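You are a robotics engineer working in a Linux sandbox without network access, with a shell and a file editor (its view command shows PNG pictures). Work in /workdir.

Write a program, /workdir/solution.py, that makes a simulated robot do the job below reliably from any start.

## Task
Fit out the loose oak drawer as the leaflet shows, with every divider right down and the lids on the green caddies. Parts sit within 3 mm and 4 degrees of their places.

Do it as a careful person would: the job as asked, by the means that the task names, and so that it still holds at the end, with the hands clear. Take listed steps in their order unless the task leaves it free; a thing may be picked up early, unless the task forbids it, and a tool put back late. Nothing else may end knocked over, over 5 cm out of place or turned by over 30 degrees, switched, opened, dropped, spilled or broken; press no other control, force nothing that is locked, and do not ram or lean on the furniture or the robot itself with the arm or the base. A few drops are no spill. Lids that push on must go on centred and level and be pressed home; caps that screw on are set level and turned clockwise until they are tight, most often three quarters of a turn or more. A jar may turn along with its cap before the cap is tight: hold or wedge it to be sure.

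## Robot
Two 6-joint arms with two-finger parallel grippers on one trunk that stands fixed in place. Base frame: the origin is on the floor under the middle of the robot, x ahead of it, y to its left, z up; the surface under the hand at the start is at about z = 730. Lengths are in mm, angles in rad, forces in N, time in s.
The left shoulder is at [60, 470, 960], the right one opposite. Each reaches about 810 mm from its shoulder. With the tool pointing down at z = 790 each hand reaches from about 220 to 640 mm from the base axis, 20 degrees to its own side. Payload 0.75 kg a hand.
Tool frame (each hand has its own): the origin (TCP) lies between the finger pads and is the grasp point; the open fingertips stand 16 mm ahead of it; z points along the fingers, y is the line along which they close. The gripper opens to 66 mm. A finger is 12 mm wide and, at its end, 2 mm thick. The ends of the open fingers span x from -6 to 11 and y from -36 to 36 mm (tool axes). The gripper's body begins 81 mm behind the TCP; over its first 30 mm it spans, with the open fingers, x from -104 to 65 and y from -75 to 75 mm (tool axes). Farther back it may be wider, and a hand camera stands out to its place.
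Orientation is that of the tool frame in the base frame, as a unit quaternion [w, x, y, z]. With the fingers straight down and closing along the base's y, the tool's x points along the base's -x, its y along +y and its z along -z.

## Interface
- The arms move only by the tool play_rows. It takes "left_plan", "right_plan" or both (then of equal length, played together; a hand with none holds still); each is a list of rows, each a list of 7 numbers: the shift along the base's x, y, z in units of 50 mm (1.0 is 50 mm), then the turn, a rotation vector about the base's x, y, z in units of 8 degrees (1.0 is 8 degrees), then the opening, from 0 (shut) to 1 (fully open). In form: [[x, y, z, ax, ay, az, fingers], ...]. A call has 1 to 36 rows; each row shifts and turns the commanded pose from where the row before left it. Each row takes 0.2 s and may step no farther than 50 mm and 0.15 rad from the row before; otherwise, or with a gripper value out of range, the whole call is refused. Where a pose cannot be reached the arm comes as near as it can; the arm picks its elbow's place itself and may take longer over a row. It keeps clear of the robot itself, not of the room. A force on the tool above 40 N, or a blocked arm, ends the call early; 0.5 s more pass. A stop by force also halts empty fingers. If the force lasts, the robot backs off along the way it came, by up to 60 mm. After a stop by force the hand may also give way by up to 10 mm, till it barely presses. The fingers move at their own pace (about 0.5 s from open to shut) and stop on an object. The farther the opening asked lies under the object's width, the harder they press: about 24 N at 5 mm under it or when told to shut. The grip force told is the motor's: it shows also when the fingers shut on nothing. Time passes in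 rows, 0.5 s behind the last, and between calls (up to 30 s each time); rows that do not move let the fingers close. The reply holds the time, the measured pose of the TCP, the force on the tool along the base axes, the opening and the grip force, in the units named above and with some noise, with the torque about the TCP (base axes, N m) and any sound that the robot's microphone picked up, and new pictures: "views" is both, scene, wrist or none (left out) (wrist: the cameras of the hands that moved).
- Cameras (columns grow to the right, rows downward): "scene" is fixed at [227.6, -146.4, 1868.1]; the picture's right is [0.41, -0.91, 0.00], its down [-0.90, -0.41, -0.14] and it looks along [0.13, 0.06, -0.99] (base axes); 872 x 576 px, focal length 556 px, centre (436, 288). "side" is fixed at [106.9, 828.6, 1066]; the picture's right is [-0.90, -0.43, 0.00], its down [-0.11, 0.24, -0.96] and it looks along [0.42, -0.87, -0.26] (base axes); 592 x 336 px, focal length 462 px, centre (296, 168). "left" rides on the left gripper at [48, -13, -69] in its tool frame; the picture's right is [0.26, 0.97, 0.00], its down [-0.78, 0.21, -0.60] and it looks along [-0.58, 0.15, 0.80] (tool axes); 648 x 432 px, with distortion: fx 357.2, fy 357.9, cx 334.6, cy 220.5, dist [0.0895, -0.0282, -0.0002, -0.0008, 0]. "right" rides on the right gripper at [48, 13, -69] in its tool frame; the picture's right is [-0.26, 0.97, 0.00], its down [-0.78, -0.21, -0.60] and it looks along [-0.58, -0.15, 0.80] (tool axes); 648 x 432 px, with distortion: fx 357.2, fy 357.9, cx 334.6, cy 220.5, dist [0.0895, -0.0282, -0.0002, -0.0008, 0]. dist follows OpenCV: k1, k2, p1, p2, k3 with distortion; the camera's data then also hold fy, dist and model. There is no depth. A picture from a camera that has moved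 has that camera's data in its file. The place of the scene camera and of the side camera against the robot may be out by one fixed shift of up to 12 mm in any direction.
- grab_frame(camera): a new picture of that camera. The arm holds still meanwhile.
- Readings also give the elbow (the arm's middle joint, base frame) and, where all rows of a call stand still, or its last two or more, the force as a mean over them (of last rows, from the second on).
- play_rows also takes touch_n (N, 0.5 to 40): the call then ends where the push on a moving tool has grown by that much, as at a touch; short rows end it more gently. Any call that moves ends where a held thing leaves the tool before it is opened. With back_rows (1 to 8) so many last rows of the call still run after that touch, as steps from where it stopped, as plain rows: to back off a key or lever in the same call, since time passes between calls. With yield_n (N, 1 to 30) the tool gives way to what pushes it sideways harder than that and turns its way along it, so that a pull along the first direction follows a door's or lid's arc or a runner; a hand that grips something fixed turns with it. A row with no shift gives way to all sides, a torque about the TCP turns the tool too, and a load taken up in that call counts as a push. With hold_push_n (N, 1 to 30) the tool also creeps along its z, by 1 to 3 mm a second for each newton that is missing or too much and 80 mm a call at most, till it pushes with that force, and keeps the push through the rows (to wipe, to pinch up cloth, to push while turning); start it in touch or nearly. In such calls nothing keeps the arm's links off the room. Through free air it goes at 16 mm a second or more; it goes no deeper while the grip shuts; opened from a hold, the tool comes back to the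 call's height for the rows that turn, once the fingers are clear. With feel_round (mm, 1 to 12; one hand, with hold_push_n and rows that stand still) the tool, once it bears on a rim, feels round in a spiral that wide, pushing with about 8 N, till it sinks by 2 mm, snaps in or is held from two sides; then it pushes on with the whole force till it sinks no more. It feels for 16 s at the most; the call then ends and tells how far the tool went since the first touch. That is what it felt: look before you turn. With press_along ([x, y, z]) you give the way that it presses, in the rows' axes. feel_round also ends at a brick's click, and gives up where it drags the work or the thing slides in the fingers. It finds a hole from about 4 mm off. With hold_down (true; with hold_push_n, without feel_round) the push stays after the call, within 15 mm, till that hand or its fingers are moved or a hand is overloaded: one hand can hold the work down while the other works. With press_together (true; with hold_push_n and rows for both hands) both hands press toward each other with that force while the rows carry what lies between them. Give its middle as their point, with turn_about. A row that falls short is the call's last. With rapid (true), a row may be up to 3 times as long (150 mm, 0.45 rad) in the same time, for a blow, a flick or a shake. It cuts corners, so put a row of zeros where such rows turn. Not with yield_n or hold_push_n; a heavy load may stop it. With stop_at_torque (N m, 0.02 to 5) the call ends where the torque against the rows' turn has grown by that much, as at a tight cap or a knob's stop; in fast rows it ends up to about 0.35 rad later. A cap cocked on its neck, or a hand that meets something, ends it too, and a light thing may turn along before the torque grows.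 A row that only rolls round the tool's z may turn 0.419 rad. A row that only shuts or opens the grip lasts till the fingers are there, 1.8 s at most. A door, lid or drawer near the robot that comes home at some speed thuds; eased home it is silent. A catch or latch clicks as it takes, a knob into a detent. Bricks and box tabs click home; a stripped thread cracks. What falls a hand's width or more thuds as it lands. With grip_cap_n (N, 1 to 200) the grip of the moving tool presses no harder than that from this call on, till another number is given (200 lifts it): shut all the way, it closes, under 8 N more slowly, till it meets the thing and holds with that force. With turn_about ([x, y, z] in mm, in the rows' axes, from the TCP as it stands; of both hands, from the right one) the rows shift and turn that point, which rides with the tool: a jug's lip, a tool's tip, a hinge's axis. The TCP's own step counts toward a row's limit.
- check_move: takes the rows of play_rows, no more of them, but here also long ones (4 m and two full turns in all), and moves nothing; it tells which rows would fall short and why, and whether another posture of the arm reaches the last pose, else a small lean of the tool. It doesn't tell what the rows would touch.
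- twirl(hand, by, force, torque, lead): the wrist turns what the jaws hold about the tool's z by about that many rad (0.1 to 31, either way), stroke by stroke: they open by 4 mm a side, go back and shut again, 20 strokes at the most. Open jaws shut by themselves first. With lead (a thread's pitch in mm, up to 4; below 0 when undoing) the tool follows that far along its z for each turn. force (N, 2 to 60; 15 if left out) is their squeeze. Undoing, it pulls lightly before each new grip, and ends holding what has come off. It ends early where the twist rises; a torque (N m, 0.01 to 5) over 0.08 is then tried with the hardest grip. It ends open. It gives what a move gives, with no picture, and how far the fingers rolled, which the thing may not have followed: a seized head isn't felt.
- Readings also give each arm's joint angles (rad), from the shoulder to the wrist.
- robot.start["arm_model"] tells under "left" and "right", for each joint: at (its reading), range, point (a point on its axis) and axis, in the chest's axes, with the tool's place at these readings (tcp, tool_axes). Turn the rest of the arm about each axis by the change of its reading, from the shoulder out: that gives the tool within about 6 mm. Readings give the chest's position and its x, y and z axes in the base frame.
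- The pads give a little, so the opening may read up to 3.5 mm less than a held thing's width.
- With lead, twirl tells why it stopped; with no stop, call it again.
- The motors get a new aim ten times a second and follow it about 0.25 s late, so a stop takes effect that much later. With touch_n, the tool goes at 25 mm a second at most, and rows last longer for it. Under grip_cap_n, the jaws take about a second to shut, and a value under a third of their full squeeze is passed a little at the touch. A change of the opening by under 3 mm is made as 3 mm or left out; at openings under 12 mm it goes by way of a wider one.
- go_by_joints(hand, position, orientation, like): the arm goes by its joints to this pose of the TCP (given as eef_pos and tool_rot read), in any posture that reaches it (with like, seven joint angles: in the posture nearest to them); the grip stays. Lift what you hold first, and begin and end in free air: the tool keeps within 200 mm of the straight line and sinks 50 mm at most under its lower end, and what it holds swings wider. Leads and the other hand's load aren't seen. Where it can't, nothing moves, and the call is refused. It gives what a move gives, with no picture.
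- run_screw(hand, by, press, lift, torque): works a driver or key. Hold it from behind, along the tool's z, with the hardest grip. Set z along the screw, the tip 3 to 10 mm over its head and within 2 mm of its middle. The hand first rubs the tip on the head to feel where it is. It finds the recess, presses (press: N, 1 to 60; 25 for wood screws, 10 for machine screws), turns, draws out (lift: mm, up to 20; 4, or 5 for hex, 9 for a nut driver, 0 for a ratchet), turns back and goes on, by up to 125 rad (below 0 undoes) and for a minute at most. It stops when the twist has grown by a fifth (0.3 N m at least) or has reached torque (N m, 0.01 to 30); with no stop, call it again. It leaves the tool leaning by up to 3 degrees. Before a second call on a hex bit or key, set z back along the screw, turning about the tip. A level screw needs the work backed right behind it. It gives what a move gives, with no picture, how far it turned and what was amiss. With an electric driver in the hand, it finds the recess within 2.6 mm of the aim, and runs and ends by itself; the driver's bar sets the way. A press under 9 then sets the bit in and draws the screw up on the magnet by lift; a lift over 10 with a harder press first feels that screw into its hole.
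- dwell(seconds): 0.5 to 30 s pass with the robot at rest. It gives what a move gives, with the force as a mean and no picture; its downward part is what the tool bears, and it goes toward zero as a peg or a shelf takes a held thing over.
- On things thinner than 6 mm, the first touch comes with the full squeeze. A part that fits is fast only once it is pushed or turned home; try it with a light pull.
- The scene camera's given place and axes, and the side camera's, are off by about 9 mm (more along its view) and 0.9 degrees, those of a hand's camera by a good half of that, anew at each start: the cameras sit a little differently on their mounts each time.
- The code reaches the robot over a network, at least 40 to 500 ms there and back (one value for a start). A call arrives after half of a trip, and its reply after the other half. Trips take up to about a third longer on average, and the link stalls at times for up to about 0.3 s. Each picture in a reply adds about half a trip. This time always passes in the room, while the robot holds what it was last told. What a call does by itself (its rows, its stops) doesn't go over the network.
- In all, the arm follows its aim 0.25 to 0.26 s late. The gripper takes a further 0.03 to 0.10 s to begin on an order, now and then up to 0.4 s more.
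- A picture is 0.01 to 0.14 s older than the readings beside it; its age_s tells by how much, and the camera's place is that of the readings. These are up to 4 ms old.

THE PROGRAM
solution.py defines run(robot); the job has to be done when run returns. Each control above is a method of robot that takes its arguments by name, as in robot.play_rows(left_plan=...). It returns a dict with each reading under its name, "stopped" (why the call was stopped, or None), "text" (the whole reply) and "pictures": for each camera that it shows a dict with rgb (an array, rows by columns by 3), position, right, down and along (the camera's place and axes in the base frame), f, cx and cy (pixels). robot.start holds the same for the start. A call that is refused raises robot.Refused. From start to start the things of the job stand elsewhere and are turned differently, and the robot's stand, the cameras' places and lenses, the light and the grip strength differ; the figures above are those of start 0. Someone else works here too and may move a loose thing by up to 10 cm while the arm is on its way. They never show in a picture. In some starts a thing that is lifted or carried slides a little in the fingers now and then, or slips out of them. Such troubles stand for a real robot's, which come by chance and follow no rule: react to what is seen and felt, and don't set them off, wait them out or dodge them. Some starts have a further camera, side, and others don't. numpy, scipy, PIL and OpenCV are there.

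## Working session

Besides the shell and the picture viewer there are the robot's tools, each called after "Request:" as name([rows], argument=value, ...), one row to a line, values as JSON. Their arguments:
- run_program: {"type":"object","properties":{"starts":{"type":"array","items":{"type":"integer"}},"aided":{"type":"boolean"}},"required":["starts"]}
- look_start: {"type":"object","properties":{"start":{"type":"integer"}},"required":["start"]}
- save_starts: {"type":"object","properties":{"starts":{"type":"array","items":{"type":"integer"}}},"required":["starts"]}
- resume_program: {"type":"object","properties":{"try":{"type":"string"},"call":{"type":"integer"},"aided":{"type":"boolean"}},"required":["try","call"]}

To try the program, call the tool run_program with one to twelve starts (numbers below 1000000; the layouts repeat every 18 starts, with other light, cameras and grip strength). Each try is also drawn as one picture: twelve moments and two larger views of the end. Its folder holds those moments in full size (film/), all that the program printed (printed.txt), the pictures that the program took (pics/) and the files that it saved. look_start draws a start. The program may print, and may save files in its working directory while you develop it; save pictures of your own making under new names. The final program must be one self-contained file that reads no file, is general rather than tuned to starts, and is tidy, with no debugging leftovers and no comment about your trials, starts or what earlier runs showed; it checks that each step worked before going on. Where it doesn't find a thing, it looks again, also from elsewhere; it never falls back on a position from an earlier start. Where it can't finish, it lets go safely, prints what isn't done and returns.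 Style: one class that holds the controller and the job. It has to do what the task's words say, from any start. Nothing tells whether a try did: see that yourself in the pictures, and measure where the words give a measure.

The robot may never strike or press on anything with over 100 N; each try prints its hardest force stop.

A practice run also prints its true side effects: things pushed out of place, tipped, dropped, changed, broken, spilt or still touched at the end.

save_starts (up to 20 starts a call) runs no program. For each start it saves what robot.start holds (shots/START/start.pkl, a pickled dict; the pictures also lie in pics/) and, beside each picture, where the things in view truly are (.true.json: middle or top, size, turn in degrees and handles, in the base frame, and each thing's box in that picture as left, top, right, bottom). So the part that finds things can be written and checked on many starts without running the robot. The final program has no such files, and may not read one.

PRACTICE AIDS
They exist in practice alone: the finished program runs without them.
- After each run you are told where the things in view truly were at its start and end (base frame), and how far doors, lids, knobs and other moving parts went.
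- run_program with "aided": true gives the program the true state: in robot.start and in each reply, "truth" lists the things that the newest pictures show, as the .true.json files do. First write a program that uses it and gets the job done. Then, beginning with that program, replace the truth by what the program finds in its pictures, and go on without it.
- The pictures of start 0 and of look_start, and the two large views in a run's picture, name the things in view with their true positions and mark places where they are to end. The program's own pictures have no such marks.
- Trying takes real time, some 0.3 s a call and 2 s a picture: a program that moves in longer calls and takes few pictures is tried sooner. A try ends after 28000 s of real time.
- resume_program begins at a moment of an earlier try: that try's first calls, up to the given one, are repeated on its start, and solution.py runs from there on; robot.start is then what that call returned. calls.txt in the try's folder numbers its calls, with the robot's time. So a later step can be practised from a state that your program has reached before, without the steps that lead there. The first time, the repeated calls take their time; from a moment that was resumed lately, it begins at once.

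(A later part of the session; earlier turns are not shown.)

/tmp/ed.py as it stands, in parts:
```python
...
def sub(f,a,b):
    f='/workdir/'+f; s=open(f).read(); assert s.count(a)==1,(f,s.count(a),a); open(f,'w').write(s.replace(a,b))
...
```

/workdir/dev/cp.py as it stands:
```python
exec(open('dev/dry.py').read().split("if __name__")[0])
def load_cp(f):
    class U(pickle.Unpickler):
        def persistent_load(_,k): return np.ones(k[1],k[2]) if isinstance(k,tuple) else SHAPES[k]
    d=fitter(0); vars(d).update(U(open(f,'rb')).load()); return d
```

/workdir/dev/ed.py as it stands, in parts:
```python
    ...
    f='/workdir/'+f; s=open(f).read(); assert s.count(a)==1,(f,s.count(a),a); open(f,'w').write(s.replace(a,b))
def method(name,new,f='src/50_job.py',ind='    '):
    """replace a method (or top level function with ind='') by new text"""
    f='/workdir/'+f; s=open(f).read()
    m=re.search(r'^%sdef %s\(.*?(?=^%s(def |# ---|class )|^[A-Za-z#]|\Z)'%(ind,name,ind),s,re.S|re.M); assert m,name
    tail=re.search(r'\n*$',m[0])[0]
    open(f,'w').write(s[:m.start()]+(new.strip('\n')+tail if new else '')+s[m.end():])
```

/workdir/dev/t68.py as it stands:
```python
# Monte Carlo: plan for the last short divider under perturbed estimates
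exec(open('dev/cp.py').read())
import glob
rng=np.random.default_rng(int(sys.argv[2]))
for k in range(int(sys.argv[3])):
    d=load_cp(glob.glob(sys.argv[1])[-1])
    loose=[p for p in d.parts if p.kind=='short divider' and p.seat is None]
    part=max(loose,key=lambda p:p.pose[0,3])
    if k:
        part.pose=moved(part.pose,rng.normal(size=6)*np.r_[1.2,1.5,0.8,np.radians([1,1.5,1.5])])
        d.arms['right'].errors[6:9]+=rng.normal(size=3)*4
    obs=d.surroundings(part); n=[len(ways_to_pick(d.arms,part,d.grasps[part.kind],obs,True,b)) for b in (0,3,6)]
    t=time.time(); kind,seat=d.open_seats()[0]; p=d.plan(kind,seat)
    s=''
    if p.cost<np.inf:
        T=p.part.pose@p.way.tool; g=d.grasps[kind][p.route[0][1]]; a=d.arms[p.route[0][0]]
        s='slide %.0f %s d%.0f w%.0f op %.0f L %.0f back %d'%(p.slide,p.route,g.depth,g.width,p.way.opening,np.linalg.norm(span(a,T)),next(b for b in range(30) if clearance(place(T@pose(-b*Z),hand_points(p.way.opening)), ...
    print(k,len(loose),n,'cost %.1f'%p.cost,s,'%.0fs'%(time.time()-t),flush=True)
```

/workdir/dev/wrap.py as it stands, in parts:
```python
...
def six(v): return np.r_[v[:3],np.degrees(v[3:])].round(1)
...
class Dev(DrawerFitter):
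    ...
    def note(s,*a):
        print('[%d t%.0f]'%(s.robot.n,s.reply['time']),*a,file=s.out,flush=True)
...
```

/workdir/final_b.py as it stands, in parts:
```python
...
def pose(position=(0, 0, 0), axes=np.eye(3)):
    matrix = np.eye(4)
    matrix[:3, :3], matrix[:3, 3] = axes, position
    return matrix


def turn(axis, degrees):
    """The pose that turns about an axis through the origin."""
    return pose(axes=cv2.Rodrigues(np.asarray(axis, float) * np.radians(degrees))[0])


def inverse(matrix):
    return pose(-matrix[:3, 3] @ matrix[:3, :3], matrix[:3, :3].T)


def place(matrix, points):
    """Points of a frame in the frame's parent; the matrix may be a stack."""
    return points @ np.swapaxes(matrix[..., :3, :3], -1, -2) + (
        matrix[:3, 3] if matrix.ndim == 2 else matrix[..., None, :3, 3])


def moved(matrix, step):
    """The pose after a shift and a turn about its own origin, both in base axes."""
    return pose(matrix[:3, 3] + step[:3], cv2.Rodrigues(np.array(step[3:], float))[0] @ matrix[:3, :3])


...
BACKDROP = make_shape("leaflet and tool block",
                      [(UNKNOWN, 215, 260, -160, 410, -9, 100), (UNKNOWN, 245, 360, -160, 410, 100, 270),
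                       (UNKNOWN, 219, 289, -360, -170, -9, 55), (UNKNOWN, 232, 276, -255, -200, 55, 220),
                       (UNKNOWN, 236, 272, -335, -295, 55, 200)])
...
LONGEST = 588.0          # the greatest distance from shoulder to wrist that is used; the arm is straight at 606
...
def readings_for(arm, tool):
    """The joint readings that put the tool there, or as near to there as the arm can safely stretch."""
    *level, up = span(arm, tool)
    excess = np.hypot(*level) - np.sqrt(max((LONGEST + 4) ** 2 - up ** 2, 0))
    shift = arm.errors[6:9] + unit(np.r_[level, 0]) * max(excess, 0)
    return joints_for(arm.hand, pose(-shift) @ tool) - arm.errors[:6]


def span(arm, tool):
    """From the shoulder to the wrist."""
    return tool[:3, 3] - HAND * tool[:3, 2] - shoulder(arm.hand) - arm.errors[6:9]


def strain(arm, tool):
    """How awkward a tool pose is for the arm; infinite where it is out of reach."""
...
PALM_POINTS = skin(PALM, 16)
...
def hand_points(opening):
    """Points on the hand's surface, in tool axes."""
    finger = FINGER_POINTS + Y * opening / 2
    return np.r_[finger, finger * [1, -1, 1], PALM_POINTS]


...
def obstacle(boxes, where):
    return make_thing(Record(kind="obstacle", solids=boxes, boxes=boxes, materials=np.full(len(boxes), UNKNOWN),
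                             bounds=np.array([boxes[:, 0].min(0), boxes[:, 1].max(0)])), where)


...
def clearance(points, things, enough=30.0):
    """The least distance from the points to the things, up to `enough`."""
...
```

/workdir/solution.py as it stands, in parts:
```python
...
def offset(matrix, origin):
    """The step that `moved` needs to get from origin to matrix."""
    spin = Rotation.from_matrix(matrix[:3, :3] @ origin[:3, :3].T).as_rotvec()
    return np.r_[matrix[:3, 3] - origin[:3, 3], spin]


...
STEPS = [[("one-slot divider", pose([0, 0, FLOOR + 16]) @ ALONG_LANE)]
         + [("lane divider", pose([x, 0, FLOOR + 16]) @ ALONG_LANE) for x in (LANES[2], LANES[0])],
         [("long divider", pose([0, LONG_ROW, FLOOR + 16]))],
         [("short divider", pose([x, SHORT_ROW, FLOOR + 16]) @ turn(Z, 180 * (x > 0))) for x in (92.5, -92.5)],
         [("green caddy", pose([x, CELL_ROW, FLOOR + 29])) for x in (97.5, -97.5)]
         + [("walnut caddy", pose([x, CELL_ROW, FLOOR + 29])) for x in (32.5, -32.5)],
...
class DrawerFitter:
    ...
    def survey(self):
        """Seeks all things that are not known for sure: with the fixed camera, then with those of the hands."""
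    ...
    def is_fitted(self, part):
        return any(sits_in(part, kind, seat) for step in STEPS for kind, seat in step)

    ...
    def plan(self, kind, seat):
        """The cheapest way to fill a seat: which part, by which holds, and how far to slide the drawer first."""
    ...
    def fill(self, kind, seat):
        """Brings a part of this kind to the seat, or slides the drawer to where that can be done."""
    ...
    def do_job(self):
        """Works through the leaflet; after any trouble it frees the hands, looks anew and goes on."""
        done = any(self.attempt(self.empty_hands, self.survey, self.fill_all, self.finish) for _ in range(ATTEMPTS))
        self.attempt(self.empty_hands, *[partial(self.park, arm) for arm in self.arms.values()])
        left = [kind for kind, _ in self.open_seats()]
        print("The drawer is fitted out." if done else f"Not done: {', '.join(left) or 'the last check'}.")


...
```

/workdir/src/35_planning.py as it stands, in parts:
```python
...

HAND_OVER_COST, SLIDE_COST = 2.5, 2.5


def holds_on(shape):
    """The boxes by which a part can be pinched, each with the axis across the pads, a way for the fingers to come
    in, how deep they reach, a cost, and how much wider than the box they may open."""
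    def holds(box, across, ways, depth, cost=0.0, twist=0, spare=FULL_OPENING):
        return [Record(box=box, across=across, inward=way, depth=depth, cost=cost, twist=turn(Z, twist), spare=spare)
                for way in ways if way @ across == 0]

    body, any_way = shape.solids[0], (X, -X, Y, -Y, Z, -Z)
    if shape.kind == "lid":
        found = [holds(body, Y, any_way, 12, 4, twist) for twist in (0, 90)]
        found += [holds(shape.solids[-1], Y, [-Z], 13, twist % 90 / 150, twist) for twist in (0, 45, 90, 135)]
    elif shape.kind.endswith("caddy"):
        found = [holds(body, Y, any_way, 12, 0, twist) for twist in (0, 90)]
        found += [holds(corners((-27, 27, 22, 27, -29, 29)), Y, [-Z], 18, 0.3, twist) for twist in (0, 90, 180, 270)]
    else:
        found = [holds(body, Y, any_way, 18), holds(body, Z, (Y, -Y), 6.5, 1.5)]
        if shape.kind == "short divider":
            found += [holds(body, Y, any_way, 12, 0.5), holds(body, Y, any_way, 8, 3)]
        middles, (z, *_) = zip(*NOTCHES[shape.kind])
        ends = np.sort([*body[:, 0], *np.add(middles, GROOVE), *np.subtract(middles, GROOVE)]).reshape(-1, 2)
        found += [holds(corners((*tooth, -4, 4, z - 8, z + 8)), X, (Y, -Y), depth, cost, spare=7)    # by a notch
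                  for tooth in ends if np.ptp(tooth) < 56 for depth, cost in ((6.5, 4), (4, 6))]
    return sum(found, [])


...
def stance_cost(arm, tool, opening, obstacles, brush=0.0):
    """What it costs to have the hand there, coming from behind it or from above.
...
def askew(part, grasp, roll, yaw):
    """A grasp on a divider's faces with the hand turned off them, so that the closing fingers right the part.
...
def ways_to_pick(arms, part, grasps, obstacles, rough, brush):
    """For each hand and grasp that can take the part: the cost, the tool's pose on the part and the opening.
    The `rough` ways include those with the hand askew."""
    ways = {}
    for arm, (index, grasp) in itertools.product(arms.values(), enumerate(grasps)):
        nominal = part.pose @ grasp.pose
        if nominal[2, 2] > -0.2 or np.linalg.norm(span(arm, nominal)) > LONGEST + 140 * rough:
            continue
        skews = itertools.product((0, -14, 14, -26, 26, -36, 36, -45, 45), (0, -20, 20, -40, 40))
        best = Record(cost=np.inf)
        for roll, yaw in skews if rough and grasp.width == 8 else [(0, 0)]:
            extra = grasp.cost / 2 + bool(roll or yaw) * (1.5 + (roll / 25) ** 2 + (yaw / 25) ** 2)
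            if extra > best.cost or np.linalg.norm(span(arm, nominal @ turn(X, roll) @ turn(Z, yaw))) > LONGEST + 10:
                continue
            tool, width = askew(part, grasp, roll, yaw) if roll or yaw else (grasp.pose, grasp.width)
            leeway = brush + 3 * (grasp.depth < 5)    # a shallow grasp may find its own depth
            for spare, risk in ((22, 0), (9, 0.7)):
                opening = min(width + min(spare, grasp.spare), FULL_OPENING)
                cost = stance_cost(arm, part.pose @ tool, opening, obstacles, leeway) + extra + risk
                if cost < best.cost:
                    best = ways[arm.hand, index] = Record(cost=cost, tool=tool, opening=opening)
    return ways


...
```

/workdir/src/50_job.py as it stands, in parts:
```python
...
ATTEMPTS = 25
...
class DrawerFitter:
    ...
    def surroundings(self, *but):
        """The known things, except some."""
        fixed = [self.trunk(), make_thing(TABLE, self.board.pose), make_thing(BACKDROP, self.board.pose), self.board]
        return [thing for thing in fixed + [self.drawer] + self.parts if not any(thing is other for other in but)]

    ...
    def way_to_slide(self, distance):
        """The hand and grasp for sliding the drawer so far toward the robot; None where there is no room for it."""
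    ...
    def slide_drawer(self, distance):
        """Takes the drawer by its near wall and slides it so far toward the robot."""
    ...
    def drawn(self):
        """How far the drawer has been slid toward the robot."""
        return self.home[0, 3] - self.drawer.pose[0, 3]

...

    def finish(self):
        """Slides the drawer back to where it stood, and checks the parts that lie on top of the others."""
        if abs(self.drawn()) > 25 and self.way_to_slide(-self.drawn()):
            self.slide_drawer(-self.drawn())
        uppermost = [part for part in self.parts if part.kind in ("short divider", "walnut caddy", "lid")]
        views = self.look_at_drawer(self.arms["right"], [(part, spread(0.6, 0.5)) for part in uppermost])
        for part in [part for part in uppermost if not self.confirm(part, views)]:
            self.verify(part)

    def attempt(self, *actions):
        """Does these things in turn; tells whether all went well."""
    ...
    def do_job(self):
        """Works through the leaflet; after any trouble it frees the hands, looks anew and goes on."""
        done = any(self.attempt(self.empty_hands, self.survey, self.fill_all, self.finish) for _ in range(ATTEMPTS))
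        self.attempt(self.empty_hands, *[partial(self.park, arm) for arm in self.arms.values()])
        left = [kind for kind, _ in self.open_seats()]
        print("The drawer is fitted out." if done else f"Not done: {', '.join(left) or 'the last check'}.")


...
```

```bash
cd /workdir && cat > dev/t69.py <<'EOF'
exec(open('dev/cp.py').read())
import glob
d=load_cp(glob.glob(sys.argv[1])[-1]); part=max([p for p in d.parts if p.kind=='short divider' and p.seat is None],key=lambda p:p.pose[0,3])
arm=d.arms['right']; obs=d.surroundings(part); out=[]
print([(o.kind,place(inverse(d.board.pose),o.pose[:3,3]).round()) for o in obs if o.seat is None])
B=[obstacle(BACKDROP.solids[i:i+1],d.board.pose) for i in range(5)]
for i,b in enumerate(B): b.kind='back%d'%i
obs=[o for o in obs if o.shape is not BACKDROP]+B
for i,g in enumerate(d.grasps[part.kind]):
    nominal=part.pose@g.pose
    if nominal[2,2]>-0.2: continue
    for roll,yaw in itertools.product((0,-14,14,-26,26,-36,36,-45,45),(0,-20,20,-40,40)) if g.width==8 else [(0,0)]:
        if np.linalg.norm(span(arm,nominal@turn(X,roll)@turn(Z,yaw)))>LONGEST+10: continue
        tool,w=askew(part,g,roll,yaw) if roll or yaw else (g.pose,g.width); T=part.pose@tool; L=np.linalg.norm(span(arm,T))
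        if T[2,2]>-0.5 or L>LONGEST+4: continue
        op=min(w+min(9,g.spare),66); P=place(T,hand_points(op)); rooms=[clearance(P,[o],6) for o in obs]
        Q=np.r_[place(T,PALM_POINTS),place(T@pose(-30*Z),hand_points(op))]; rbs=[clearance(Q,[o],15) for o in obs]
        back=next((b for b in (0,1,2,3,4,6,8,10,12) if clearance(place(T@pose(-b*Z),hand_points(op)),obs,6)>0.8),99)
        loc=place(inverse(d.board.pose),T[:3,3])
        if back<99 and strain(arm,T@pose(-6*Z))<np.inf: out.append((back,'g%d w%.0f d%.0f r%d y%d L%.0f down%.2f room %.1f %s back %d rb %.0f %s op %.0f at %s z %s'%(i,g.width,g.depth,roll,yaw,L,-T[2,2],min(rooms),obs[int(np.argmin(rooms))].kind[:8],back,min(rbs),obs[int(np.argmin(rbs))].kind[:8],op,loc.round(),T[:3,2].round(2))))
out.sort(); print(len(out)); print('\n'.join('  '+o[1] for o in out[:50]))
EOF
timeout 300 python3 dev/t69.py 'runs/029_start40/cp_s6_384*'
```

```text
[('obstacle', array([-525.,   42., -740.])), ('table', array([-0.,  0.,  0.])), ('leaflet and tool block', array([-0.,  0.,  0.])), ('board', array([-0.,  0.,  0.])), ('drawer', array([-1.,  0.,  0.])), ('lid', array([  57., -343.,    8.])), ('lid', array([ -21., -414.,    7.])), ('walnut caddy', array([ -34., -207.,   29.])), ('walnut caddy', array([-128., -329.,   29.])), ('green caddy', array([  48., -212.,   29.])), ('green caddy', array([-140., -413.,   29.]))]
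60
  g620 w8 d8 r36 y-40 L572 down0.74 room 1.3 board back 0 rb 10 board op 33 at [ 194. -207.   25.] z [ 0.58  0.35 -0.74]
  g621 w8 d8 r-36 y-40 L574 down0.74 room 0.9 board back 0 rb 11 board op 34 at [ 196. -210.   26.] z [ 0.58  0.35 -0.74]
  g621 w8 d8 r-36 y0 L575 down0.74 room 0.9 green ca back 0 rb 1 green ca op 26 at [ 196. -207.   27.] z [ 0.58  0.35 -0.74]
  g638 w8 d8 r36 y-40 L575 down0.74 room 1.1 board back 0 rb 3 green ca op 33 at [ 193. -196.   25.] z [ 0.58  0.35 -0.74]
  g639 w8 d8 r-36 y-40 L576 down0.74 room 0.9 board back 0 rb 4 green ca op 33 at [ 195. -198.   25.] z [ 0.58  0.35 -0.74]
  g617 w8 d8 r-36 y-40 L581 down0.79 room 0.3 back2 back 1 rb 8 green ca op 37 at [ 196. -208.   27.] z [ 0.58  0.19 -0.79]
  g624 w8 d8 r36 y0 L572 down0.67 room 0.2 back2 back 1 rb 0 green ca op 28 at [ 196. -205.   29.] z [ 0.57  0.47 -0.67]
  g635 w8 d8 r-36 y-40 L585 down0.79 room 0.7 back2 back 1 rb 1 green ca op 37 at [ 195. -197.   27.] z [ 0.58  0.19 -0.79]
  g616 w8 d8 r36 y-40 L580 down0.79 room 0.0 back2 back 2 rb 7 green ca op 37 at [ 194. -206.   26.] z [ 0.58  0.19 -0.79]
  g616 w8 d8 r36 y0 L583 down0.79 room 0.0 green ca back 3 rb 0 green ca op 25 at [ 195. -201.   28.] z [ 0.58  0.19 -0.79]
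  g617 w8 d8 r-36 y0 L582 down0.79 room 0.0 green ca back 3 rb 0 green ca op 25 at [ 195. -205.   27.] z [ 0.58  0.19 -0.79]
  g625 w8 d8 r-36 y0 L571 down0.67 room 0.0 green ca back 3 rb 0 green ca op 28 at [ 197. -208.   27.] z [ 0.57  0.47 -0.67]
  g628 w8 d8 r36 y0 L571 down0.57 room 0.0 board back 3 rb 0 board op 28 at [ 197. -207.   29.] z [ 0.57  0.59 -0.57]
  g422 w8 d12 r36 y0 L577 down0.74 room 0.0 back2 back 4 rb 1 green ca op 29 at [ 197. -203.   25.] z [ 0.58  0.35 -0.74]
  g423 w8 d12 r-36 y0 L576 down0.74 room 0.0 back2 back 6 rb 1 green ca op 29 at [ 197. -207.   23.] z [ 0.58  0.35 -0.74]
  g436 w8 d12 r36 y-40 L585 down0.79 room 0.0 board back 6 rb 0 drawer op 40 at [ 195. -195.   22.] z [ 0.58  0.19 -0.79]
  g617 w8 d8 r-45 y-40 L560 down0.69 room 0.0 board back 6 rb 0 green ca op 39 at [ 194. -209.   24.] z [ 0.7   0.17 -0.69]
  g624 w8 d8 r36 y-40 L568 down0.67 room 0.0 board back 6 rb 0 board op 33 at [ 193. -208.   24.] z [ 0.57  0.47 -0.67]
  g625 w8 d8 r-36 y-40 L569 down0.67 room 0.0 board back 6 rb 0 board op 33 at [ 195. -211.   23.] z [ 0.57  0.47 -0.67]
  g634 w8 d8 r36 y-20 L585 down0.79 room 0.0 green ca back 6 rb 0 green ca op 27 at [ 194. -191.   27.] z [ 0.58  0.19 -0.79]
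  g634 w8 d8 r36 y0 L586 down0.79 room 0.0 green ca back 6 rb 0 green ca op 25 at [ 195. -190.   28.] z [ 0.58  0.19 -0.79]
  g634 w8 d8 r36 y20 L588 down0.79 room 0.0 green ca back 6 rb 0 green ca op 30 at [ 196. -189.   29.] z [ 0.58  0.19 -0.79]
  g635 w8 d8 r-36 y-20 L585 down0.79 room 0.0 green ca back 6 rb 0 green ca op 27 at [ 195. -195.   27.] z [ 0.58  0.19 -0.79]
  g642 w8 d8 r36 y-40 L570 down0.67 room 0.0 board back 6 rb 0 board op 33 at [ 192. -197.   24.] z [ 0.57  0.47 -0.67]
  g643 w8 d8 r-36 y-40 L572 down0.67 room 0.0 board back 6 rb 0 board op 33 at [ 194. -199.   23.] z [ 0.57  0.47 -0.67]
  g646 w8 d8 r36 y0 L573 down0.57 room 0.0 board back 6 rb 0 board op 30 at [ 198. -195.   30.] z [ 0.57  0.59 -0.57]
  g674 w8 d8 r36 y20 L586 down0.74 room 0.0 back2 back 6 rb 2 green ca op 33 at [ 196. -169.   30.] z [ 0.58  0.35 -0.74]
  g418 w8 d12 r36 y-40 L583 down0.79 room 0.0 board back 8 rb 8 drawer op 38 at [ 196. -206.   23.] z [ 0.58  0.19 -0.79]
  g418 w8 d12 r36 y0 L584 down0.79 room 0.0 green ca back 8 rb 0 green ca op 28 at [ 196. -201.   24.] z [ 0.58  0.19 -0.79]
  g419 w8 d12 r-36 y-40 L584 down0.79 room 0.0 board back 8 rb 9 green ca op 40 at [ 198. -208.   24.] z [ 0.58  0.19 -0.79]
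  g419 w8 d12 r-36 y0 L583 down0.79 room 0.0 green ca back 8 rb 0 green ca op 28 at [ 197. -205.   23.] z [ 0.58  0.19 -0.79]
  g423 w8 d12 r-36 y-40 L576 down0.74 room 0.0 board back 8 rb 7 board op 38 at [ 197. -210.   22.] z [ 0.58  0.35 -0.74]
  g426 w8 d12 r36 y0 L573 down0.67 room 0.0 green ca back 8 rb 0 green ca op 30 at [ 198. -205.   25.] z [ 0.57  0.47 -0.67]
  g437 w8 d12 r-36 y-40 L587 down0.79 room 0.0 board back 8 rb 2 green ca op 42 at [ 197. -197.   23.] z [ 0.58  0.19 -0.79]
  g616 w8 d8 r36 y40 L585 down0.79 room 0.0 back2 back 8 rb 9 green ca op 40 at [ 197. -200.   30.] z [ 0.58  0.19 -0.79]
  g617 w8 d8 r-36 y40 L583 down0.79 room 0.0 back2 back 8 rb 8 green ca op 40 at [ 195. -202.   28.] z [ 0.58  0.19 -0.79]
  g620 w8 d8 r36 y40 L577 down0.74 room 0.0 back2 back 8 rb 9 green ca op 40 at [ 197. -202.   30.] z [ 0.58  0.35 -0.74]
  g621 w8 d8 r-36 y40 L575 down0.74 room 0.0 back2 back 8 rb 8 green ca op 40 at [ 196. -204.   28.] z [ 0.58  0.35 -0.74]
  g624 w8 d8 r36 y40 L573 down0.67 room 0.0 back2 back 8 rb 9 board op 40 at [ 197. -204.   31.] z [ 0.57  0.47 -0.67]
  g634 w8 d8 r36 y40 L589 down0.79 room 0.0 back2 back 8 rb 10 drawer op 43 at [ 197. -189.   30.] z [ 0.58  0.19 -0.79]
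  g639 w8 d8 r-36 y0 L577 down0.74 room 0.0 green ca back 8 rb 0 green ca op 25 at [ 195. -195.   27.] z [ 0.58  0.35 -0.74]
  g422 w8 d12 r36 y-40 L574 down0.74 room 0.0 board back 10 rb 6 board op 38 at [ 195. -208.   21.] z [ 0.58  0.35 -0.74]
  g422 w8 d12 r36 y40 L578 down0.74 room 0.0 back2 back 10 rb 7 green ca op 43 at [ 198. -200.   27.] z [ 0.58  0.35 -0.74]
  g426 w8 d12 r36 y40 L574 down0.67 room 0.0 back2 back 10 rb 5 board op 42 at [ 198. -202.   27.] z [ 0.57  0.47 -0.67]
  g430 w8 d12 r36 y0 L572 down0.57 room 0.0 board back 10 rb 0 board op 30 at [ 198. -206.   25.] z [ 0.57  0.59 -0.57]
  g440 w8 d12 r36 y-40 L577 down0.74 room 0.0 board back 10 rb 5 green ca op 38 at [ 194. -197.   21.] z [ 0.58  0.35 -0.74]
  g441 w8 d12 r-36 y-40 L578 down0.74 room 0.0 board back 10 rb 6 green ca op 39 at [ 197. -199.   21.] z [ 0.58  0.35 -0.74]
  g625 w8 d8 r-36 y40 L571 down0.67 room 0.0 board back 10 rb 0 board op 40 at [ 196. -205.   28.] z [ 0.57  0.47 -0.67]
  g628 w8 d8 r36 y40 L572 down0.57 room 0.0 board back 10 rb 0 board op 38 at [ 198. -207.   30.] z [ 0.57  0.59 -0.57]
  g634 w8 d8 r45 y40 L568 down0.69 room 0.0 drawer back 10 rb 0 drawer op 47 at [ 195. -187.   28.] z [ 0.7   0.17 -0.69]
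```

```bash
cd /workdir && cat > dev/t70.py <<'EOF'
exec(open('dev/cp.py').read())
import glob
rng=np.random.default_rng(int(sys.argv[2]))
for k in range(10):
    d=load_cp(glob.glob(sys.argv[1])[-1])
    part=max([p for p in d.parts if p.kind=='short divider' and p.seat is None],key=lambda p:p.pose[0,3]); a=b=0
    if k:
        a=rng.normal(size=6)*np.r_[1.2,1.5,0.8,np.radians([1,1.5,1.5])]; b=rng.normal(size=3)*4
        part.pose=moved(part.pose,a); d.arms['right'].errors[6:9]+=b; a[3:]=np.degrees(a[3:])
    obs=d.surroundings(part); arm=d.arms['right']; print(k,a,b)
    for i,roll,yaw in ((620,36,-40),(621,-36,-40),(617,-36,-40)):
        g=d.grasps[part.kind][i]; tool,w=askew(part,g,roll,yaw); T=part.pose@tool; op=w+9; s=''
        for br in (0,3,6):
            U=T@pose(-br*Z); Q=np.r_[place(U,PALM_POINTS),place(U@pose(-30*Z),hand_points(op))]
            s+=' | %.1f %.1f'%(clearance(place(U,hand_points(op)),obs,6),clearance(Q,obs,15))
        print('   ',i,'pre %.0f L %.0f strain %.1f'%(np.linalg.norm(span(arm,part.pose@g.pose@turn(X,roll)@turn(Z,yaw))),np.linalg.norm(span(arm,T)),strain(arm,T)),readings_for(arm,T),s)
EOF
timeout 300 python3 dev/t70.py 'runs/025_start22/cp_s6_2*' 2
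```

```text
0 0 0
    620 pre 586 L 576 strain 1.1 [ 0.26  1.14  0.83  0.44  0.54 -2.2 ]  | 0.5 11.0 | 2.2 12.6 | 3.8 14.3
    621 pre 585 L 578 strain 1.1 [0.26 1.15 0.81 0.44 0.55 0.94]  | 0.3 10.0 | 2.0 11.7 | 3.6 13.3
    617 pre 593 L 585 strain inf [0.31 1.17 0.73 0.04 0.62 1.2 ]  | 0.0 9.9 | 1.2 10.6 | 2.9 10.7
1 [ 0.23 -0.78 -0.33 -2.44  2.7   1.72] [-1.3   3.1   1.12]
    620 pre 598 L 588 strain inf [ 0.26  1.2   0.69  0.35  0.68 -2.14]  | 0.0 3.6 | 0.3 5.1 | 1.8 6.6
    621 pre 598 L 589 strain inf [0.25 1.21 0.67 0.35 0.69 1.  ]  | 0.0 2.6 | 0.0 4.1 | 1.4 5.6
    617 pre 605 L 596 strain inf [0.31 1.21 0.63 0.04 0.75 1.17]  | 0.0 4.3 | 0.0 5.9 | 1.0 7.4
2 [-0.66  1.47 -0.25 -0.33 -1.19  0.68] [-0.4   2.18 -2.43]
    620 pre 583 L 573 strain 1.0 [ 0.26  1.13  0.86  0.47  0.51 -2.25]  | 1.1 9.5 | 2.1 11.8 | 4.3 14.2
    621 pre 583 L 575 strain 1.0 [0.26 1.13 0.84 0.47 0.52 0.89]  | 0.6 10.0 | 2.1 12.2 | 4.3 14.5
    617 pre 589 L 581 strain 1.3 [0.31 1.15 0.77 0.04 0.59 1.19]  | 0.2 8.9 | 2.1 9.0 | 3.9 9.7
3 [ 0.15 -1.34  0.67  0.19  0.5   0.62] [-4.04  3.13  8.23]
    620 pre 592 L 582 strain inf [ 0.25  1.18  0.77  0.46  0.57 -2.22]  | 0.0 9.2 | 1.6 10.9 | 3.2 12.5
    621 pre 591 L 583 strain inf [0.25 1.19 0.75 0.46 0.58 0.92]  | 0.0 8.3 | 1.4 9.9 | 3.0 11.5
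    617 pre 597 L 589 strain inf [0.3  1.21 0.67 0.07 0.65 1.16]  | 0.0 9.6 | 0.7 11.3 | 2.3 13.0
4 [-1.97 -2.59 -1.2   0.84  0.19  1.62] [2.89 0.84 1.14]
    620 pre 583 L 573 strain 0.9 [ 0.25  1.13  0.86  0.53  0.54 -2.31]  | 0.2 10.0 | 0.8 12.2 | 3.1 14.4
    621 pre 582 L 574 strain 1.0 [0.24 1.14 0.85 0.53 0.55 0.83]  | 0.0 10.1 | 0.8 11.7 | 3.1 13.4
    617 pre 588 L 580 strain 1.2 [0.3  1.15 0.79 0.11 0.59 1.12]  | 0.0 11.9 | 0.9 13.6 | 3.3 15.0
5 [-0.2   1.3  -0.9  -0.42  0.36  2.7 ] [-3.06 -4.32 -2.25]
    620 pre 595 L 585 strain inf [ 0.26  1.19  0.73  0.44  0.61 -2.23]  | 0.0 8.1 | 1.2 9.7 | 2.8 11.3
    621 pre 594 L 586 strain inf [0.26 1.19 0.71 0.44 0.62 0.92]  | 0.0 6.7 | 1.1 8.3 | 2.7 9.9
    617 pre 600 L 592 strain inf [0.31 1.21 0.63 0.08 0.69 1.13]  | 0.0 8.3 | 0.4 9.9 | 2.1 11.6
6 [ 1.16 -0.35  1.06 -1.87  1.69  1.55] [-5.67  0.61  4.86]
    620 pre 601 L 590 strain inf [ 0.26  1.22  0.65  0.36  0.67 -2.15]  | 0.0 4.9 | 0.0 6.5 | 1.4 8.1
    621 pre 600 L 592 strain inf [0.26 1.23 0.63 0.36 0.68 1.  ]  | 0.0 3.9 | 0.0 5.5 | 1.2 7.1
    617 pre 607 L 599 strain inf [0.31 1.22 0.63 0.04 0.72 1.17]  | 0.0 5.6 | 0.0 7.2 | 0.5 8.8
7 [ 0.11  1.5   1.9   0.27 -0.42 -1.16] [ 2.59 -0.79 -0.71]
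    620 pre 581 L 572 strain 0.9 [ 0.27  1.12  0.88  0.44  0.5  -2.18]  | 1.0 11.8 | 2.7 11.4 | 4.4 11.3
    621 pre 581 L 573 strain 0.9 [0.27 1.12 0.86 0.44 0.51 0.96]  | 0.8 11.8 | 2.5 12.5 | 4.2 12.4
    617 pre 589 L 581 strain 1.3 [0.32 1.14 0.78 0.02 0.59 1.25]  | 0.0 6.6 | 1.7 7.8 | 3.4 7.5
8 [-0.13  0.97 -0.85 -1.53 -3.65  1.8 ] [ 0.3   6.04 -0.04]
    620 pre 577 L 568 strain 0.9 [ 0.26  1.11  0.91  0.52  0.45 -2.34]  | 1.0 5.5 | 1.7 7.7 | 3.7 10.0
    621 pre 577 L 570 strain 0.9 [0.25 1.12 0.9  0.51 0.46 0.8 ]  | 0.9 6.0 | 1.5 8.2 | 3.7 10.3
    617 pre 583 L 575 strain 1.0 [0.31 1.13 0.84 0.02 0.5  1.17]  | 0.4 9.8 | 1.7 9.9 | 4.0 9.8
9 [-0.89  0.72 -0.06 -1.25 -1.33  2.65] [ 1.42  1.67 -1.11]
    620 pre 584 L 574 strain 1.0 [ 0.26  1.13  0.85  0.48  0.53 -2.3 ]  | 0.9 10.5 | 2.6 12.7 | 4.2 15.0
    621 pre 583 L 576 strain 1.0 [0.25 1.14 0.83 0.48 0.54 0.85]  | 0.8 10.6 | 2.4 12.3 | 4.1 14.0
    617 pre 589 L 581 strain 1.3 [0.31 1.15 0.78 0.06 0.59 1.13]  | 0.1 13.0 | 1.8 13.3 | 3.5 13.6
```

```bash
cd /workdir && cat > dev/t71.py <<'EOF'
exec(open('dev/cp.py').read())
import glob
rng=np.random.default_rng(int(sys.argv[2]))
R=(26,30,33,36,39,42,45); YW=(0,-20,20,-30,30,-40,40,-50,50,-60,60)
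for k in range(12):
    d=load_cp(glob.glob(sys.argv[1])[-1])
    part=max([p for p in d.parts if p.kind=='short divider' and p.seat is None],key=lambda p:p.pose[0,3]); a=b=0
    if k:
        a=rng.normal(size=6)*np.r_[1.2,1.5,0.8,np.radians([1,1.5,1.5])]; b=rng.normal(size=3)*4
        part.pose=moved(part.pose,a); d.arms['right'].errors[6:9]+=b; a[3:]=np.degrees(a[3:])
    obs=d.surroundings(part); arm=d.arms['right']; C={0:Counter(),3:Counter(),6:Counter()}
    for i,g in enumerate(d.grasps[part.kind]):
        nominal=part.pose@g.pose
        if nominal[2,2]>-0.2 or g.width!=8 or np.linalg.norm(span(arm,nominal))>LONGEST+140: continue
        for r,s,yaw in itertools.product(R,(1,-1),YW):
            if np.linalg.norm(span(arm,nominal@turn(X,r*s)))>LONGEST+16: continue
            tool,w=askew(part,g,r*s,yaw); T=part.pose@tool
            for br in (6,3,0):
                if stance_cost(arm,T,w+9,obs,br)==np.inf: break
                C[br][r,yaw]+=1
    print(k,' || '.join('%d: '%br+' '.join('%d/%d:%d'%(*x,n) for x,n in sorted(C[br].items())) for br in (0,3,6) if br<6 or not C[3]),flush=True)
EOF
(timeout 550 python3 dev/t71.py 'runs/029_start40/cp_s6_384*' 1 > /tmp/a.txt 2>&1 &) ; timeout 550 python3 dev/t71.py 'runs/025_start22/cp_s6_313*' 2 | cut -c1-330; sleep 5; cut -c1-330 /tmp/a.txt
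```

```text
0 0: 36/-40:1 || 3: 36/-40:3 39/-60:1 39/-50:2 39/-40:1 42/-50:1
1 0:  || 3: 42/-40:1
2 0: 36/-40:1 39/-60:1 || 3: 36/-50:2 36/-40:6 39/-60:1 39/-50:1 39/-40:1 42/-50:1
3 0:  || 3: 42/-50:1 42/-40:2
4 0: 36/-60:1 36/-30:2 || 3: 36/-60:1 36/-50:1 36/-40:7 36/-30:3 39/-30:1 42/-60:1
5 0:  || 3: 39/-30:1 42/-50:1 42/-40:1
6 0:  || 3:  || 6: 42/-40:1 45/-50:1 45/-40:3
7 0: 33/-40:1 36/-40:1 || 3: 33/-50:1 33/-40:4 36/-60:2 36/-50:5 36/-40:4 39/-60:1 39/-50:3 39/-40:2 42/-50:1
8 0: 33/-40:3 33/-30:2 36/-60:1 36/-40:3 36/-30:1 || 3: 33/-40:5 33/-30:2 36/-60:1 36/-50:1 36/-40:6 36/-30:1 39/-50:1 39/-40:1
9 0: 36/-40:2 36/-30:2 39/-60:1 39/-30:1 || 3: 36/-60:1 36/-50:2 36/-40:6 36/-30:2 39/-60:1 39/-50:1 39/-40:2 39/-30:1 42/-50:1 42/-40:1
10 0: 33/-40:2 33/0:2 36/-60:1 39/-60:1 || 3: 33/-60:1 33/-50:2 33/-40:5 33/0:2 36/-60:1 36/-50:3 36/-40:4 39/-60:1 39/-50:1 42/-50:1
11 0:  || 3: 39/-40:1
0 0: 33/-40:1 36/-40:3 39/-60:1 || 3: 33/-50:1 33/-40:1 36/-60:1 36/-50:2 36/-40:5 39/-60:1 39/-50:1 39/-40:2 42/-50:1
1 0:  || 3: 36/-50:1 36/-40:1 39/-60:1 39/-50:1 39/-40:3 42/-50:1 42/-40:2 45/-50:1
2 0: 33/-40:4 36/-40:2 || 3: 33/-50:6 33/-40:8 33/0:1 36/-60:3 36/-50:3 36/-40:4 39/-60:1 39/-50:2 39/-40:2 39/60:1 42/-50:1
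3 0:  || 3:  || 6: 42/-40:1 45/50:3
4 0: 30/-50:1 30/-40:5 30/0:3 33/-60:1 33/-50:1 33/-40:4 36/-60:1 36/-50:1 || 3: 30/-50:4 30/-40:6 30/-30:2 30/0:5 33/-60:1 33/-50:6 33/-40:6 33/30:1 36/-60:1 36/-50:1 36/-40:4 36/50:1 39/-60:1 39/-50:1 39/50:1
5 0: 33/-40:5 36/-60:1 36/-50:1 39/-50:1 || 3: 33/-60:1 33/-50:3 33/-40:5 33/-30:1 33/50:1 33/60:1 36/-60:1 36/-50:2 36/-40:4 36/50:3 36/60:1 39/-50:1 39/-40:1 39/50:1
6 0:  || 3: 36/-40:2 39/-60:1 39/-50:2 39/-40:2 42/-50:1 42/-40:1
7 0: 33/-50:2 33/-40:3 33/-30:1 36/-40:3 || 3: 30/-50:1 30/-40:1 30/-30:1 33/-50:5 33/-40:6 33/-30:1 36/-60:1 36/-50:2 36/-40:5 39/-50:1 39/-40:4 42/-50:1
8 0: 33/-40:2 36/-60:1 36/60:1 39/-60:1 || 3: 33/-50:3 33/-40:4 33/50:1 33/60:1 36/-60:1 36/-50:4 36/-40:2 36/30:1 36/40:3 36/50:3 36/60:1 39/-60:1 39/-50:2 39/40:3 39/50:3 42/-50:1
9 0: 33/-40:2 36/-60:1 36/-50:1 36/60:1 39/-50:1 || 3: 33/-60:1 33/-50:2 33/-40:2 33/50:3 33/60:1 36/-60:1 36/-50:2 36/-40:2 36/40:2 36/50:3 36/60:1 39/-50:2 39/40:1 39/50:2
10 0:  || 3: 36/-40:6 39/-60:1 39/-50:2 39/-40:2 42/-50:1
```

```bash
cd /workdir && cat > /tmp/e2.py <<'EOF'
exec(open('/workdir/dev/ed.py').read())
P='src/35_planning.py'; J='src/50_job.py'
sub(P,'''HAND_OVER_COST, SLIDE_COST = 2.5, 2.5
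''','''HAND_OVER_COST, SLIDE_COST = 2.5, 2.5
SKEWS = list(itertools.product((0, -14, 14, -26, 26, -32, 32, -36, 36, -39, 39, -42, 42, -45, 45),
                               (0, -20, 20, -40, 40)))    # rolls and yaws of the hand against a divider's faces
''')
sub(P,'''        skews = itertools.product((0, -14, 14, -26, 26, -36, 36, -45, 45), (0, -20, 20, -40, 40))
''','')
sub(P,'''in skews if rough''','''in SKEWS if rough''')
sub(P,'''np.linalg.norm(span(arm, nominal @ turn(X, roll) @ turn(Z, yaw))) > LONGEST + 10:''','''np.linalg.norm(span(arm, nominal @ turn(X, roll))) > LONGEST + 16:''')
sub(J,'''    def finish(self):
        """Slides the drawer back to where it stood, and checks the parts that lie on top of the others."""
        if abs(self.drawn()) > 25 and self.way_to_slide(-self.drawn()):
            self.slide_drawer(-self.drawn())
        uppermost''','''    def slide_back(self):
        """Slides the drawer to where it stood at first."""
        if self.drawer and abs(self.drawn()) > 25 and self.way_to_slide(-self.drawn()):
            self.slide_drawer(-self.drawn())

    def check_all(self):
        """Checks the parts that lie on top of the others."""
        uppermost''')
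sub(J,'''        done = any(self.attempt(self.empty_hands, self.survey, self.fill_all, self.finish) for _ in range(ATTEMPTS))
''','''        stages = self.empty_hands, self.survey, self.fill_all, self.slide_back, self.check_all
        done = any(self.attempt(*stages) for _ in range(ATTEMPTS))
        if not done:
            self.attempt(self.empty_hands, self.survey, self.slide_back)
''')
EOF
python3 /tmp/e2.py && grep -n "finish" dev/wrap.py dev/x0.py dev/fake.py dev/sum.py; cat dev/x0.py dev/x10.py dev/mk.py dev/sum.py; export OMP_NUM_THREADS=1; (timeout 400 python3 dev/t68.py 'runs/029_start40/cp_s6_368*' 1 8 > /tmp/a.txt 2>&1 &) ; timeout 400 python3 dev/t68.py 'runs/025_start22/cp_s6_2*' 2 8; cat /tmp/a.txt
```

```text
dev/x0.py:2:    if STATE: d.attempt(d.fill_all,d.finish) or d.do_job()
def main(d):
    if STATE: d.attempt(d.fill_all,d.finish) or d.do_job()
    else: d.do_job()
def main(d):
    for _ in range(N):
        if not d.attempt(lambda: d.fill(*d.open_seats()[0])): break
N=2
# usage: mk.py experiment [checkpoint.pkl]
import sys,glob,zlib,base64,re
s=''.join(open(f).read() for f in sorted(glob.glob('/workdir/src/*.py')))
s=s.split('\n\ndef run(robot)')[0]
s+=open('/workdir/dev/wrap.py').read()
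if len(sys.argv)>2:
    s+='STATE=%r\nCALL0=%s\n'%(base64.b64encode(zlib.compress(open(sys.argv[2],'rb').read())).decode(),re.findall(r'_(\d+)\.pkl',sys.argv[2])[0])
else: s+='STATE=None\n'
s+=open('/workdir/dev/%s.py'%sys.argv[1]).read()
open('/workdir/solution.py','w').write(s); compile(s,'solution.py','exec')
# sum.py RUNNO : short summary of each start of a run
import sys,glob,re
for f in sorted(glob.glob('/workdir/runs/%03d_start*/out.txt'%int(sys.argv[1]))):
    print('==',f.split('/')[-2]); line=[]
    for l in open(f):
        l=re.sub(r' +',' ',l.strip()).replace('[ ','[')
        m=re.match(r'\[(\d+) t(\d+)\] DONE (\w+).*TRUE \[(.*)\] yaw (\S+) tilt (\S+)',l)
        if m:
            v=[float(x) for x in m[4].split()]; line.append('%s@%s'%(m[3],m[1])+('' if max(map(abs,v))<1.6 and abs(float(m[5]))<2.5 and float(m[6])<1 else '(%s y%s t%s)'%(m[4],m[5],m[6])))
        elif ' DONE ' in l: line.append(l.split()[3]+'@'+l[1:].split()[0]+'?')
        elif ' COAX ' in l: line.append('c.')
        elif ' sink ' in l: line.append('.')
        elif re.search('SLID|NUDGE|PUTDOWN',l): line.append('<'+l.split('] ')[1]+'>')
        elif re.search(r'TROUBLE|Error|end, real',l) or 'RECOG' in l and ('?' in l or '{}' not in l) and 'RECOGNISE 1 ' not in l:
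            if 'RECOG' in l: l=l.split(' cpu')[0]+' '+' | '.join(x for x in l.split(' | ') if '?' in x)[-150:]+(l[l.rindex('{'):] if '{}' not in l else '')
            print(' '.join(line).replace('. ','.')+'\n'*bool(line)+'  '+l[:230]); line=[]
0 1 [1, 5, 5] cost 19.2 slide -121 (('right', 638), ('left', 0), ('right', 115)) d8 w8 op 33 L 579 back 0 19s
1 1 [0, 1, 6] cost 25.2 slide -121 (('right', 620), ('left', 0), ('right', 115)) d8 w8 op 35 L 572 back 3 15s
2 1 [1, 6, 6] cost 18.4 slide -121 (('right', 620), ('left', 0), ('right', 115)) d8 w8 op 33 L 573 back 0 22s
3 1 [0, 2, 4] cost 25.3 slide -76 (('right', 617), ('left', 0), ('right', 110)) d8 w8 op 37 L 574 back 3 17s
4 1 [0, 8, 9] cost 23.9 slide -31 (('right', 634),) d8 w8 op 37 L 582 back 3 27s
5 1 [0, 1, 4] cost 25.4 slide -76 (('right', 617), ('left', 0), ('right', 110)) d8 w8 op 37 L 577 back 3 16s
6 1 [0, 0, 4] cost 31.0 slide -121 (('right', 620), ('left', 0), ('right', 115)) d8 w8 op 35 L 575 back 4 13s
7 1 [1, 4, 6] cost 18.2 slide -121 (('right', 620), ('left', 0), ('right', 115)) d8 w8 op 33 L 572 back 0 22s
0 1 [3, 5, 5] cost 18.2 slide -119 (('right', 620), ('left', 0), ('right', 115)) d8 w8 op 33 L 573 back 0 20s
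1 1 [0, 3, 4] cost 24.3 slide -119 (('right', 620), ('left', 0), ('right', 115)) d8 w8 op 33 L 580 back 2 20s
2 1 [4, 6, 6] cost 16.1 slide -119 (('right', 621), ('left', 0), ('right', 115)) d8 w8 op 25 L 582 back 0 19s
3 1 [0, 0, 1] cost 31.6 slide -74 (('right', 620), ('left', 0), ('right', 110)) d8 w8 op 35 L 576 back 4 11s
4 1 [4, 7, 14] cost 15.5 slide -119 (('right', 621), ('left', 0), ('right', 115)) d8 w8 op 25 L 570 back 0 22s
5 1 [3, 5, 12] cost 15.9 slide -119 (('right', 621), ('left', 0), ('right', 115)) d8 w8 op 25 L 579 back 0 17s
6 1 [0, 3, 4] cost 24.1 slide -119 (('right', 620), ('left', 0), ('right', 115)) d8 w8 op 33 L 579 back 1 20s
```

```bash
cd /workdir && cat > dev/x0.py <<'EOF'
def main(d):
    if STATE: d.attempt(d.fill_all,d.slide_back,d.check_all) or d.do_job()
    else: d.do_job()
EOF
cat > dev/x11.py <<'EOF'
def main(d):
    global SKEWS
    import os
    d.survey()
    full=list(SKEWS)
    shorts=lambda: [p for p in d.parts if p.kind=='short divider' and not d.is_fitted(p)]
    def job(k,forced):
        global SKEWS
        for _ in range(4):
            if len(shorts())<2-k: return
            for rolls in forced:
                SKEWS=[s for s in full if abs(s[0]) in rolls]
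                p=d.plan(*STEPS[2][k])
                if p.cost<np.inf: break
            g=d.grasps['short divider'][p.route[0][1]]; T=p.part.pose@p.way.tool
            d.note('FORCED',rolls,'d',g.depth,'open %.0f'%p.way.opening,'back',next(b for b in range(30) if clearance(place(T@pose(-b*Z),hand_points(p.way.opening)),d.surroundings(p.part)[:4],6)>0.8),'skew',six(offset(p.way.tool,g.pose)))
            if not d.attempt(lambda: d.fill(*STEPS[2][k])):
                d.attempt(d.empty_hands,d.survey)
    job(0,[range(50)])
    first=[(42,),(45,)][int(d.robot.start['pictures']['scene']['position'][0]*10)%2]
    job(1,[first,(42,45),(39,42,45),range(50)])
EOF
python3 dev/mk.py x11 && echo ok
```

```text
ok
```

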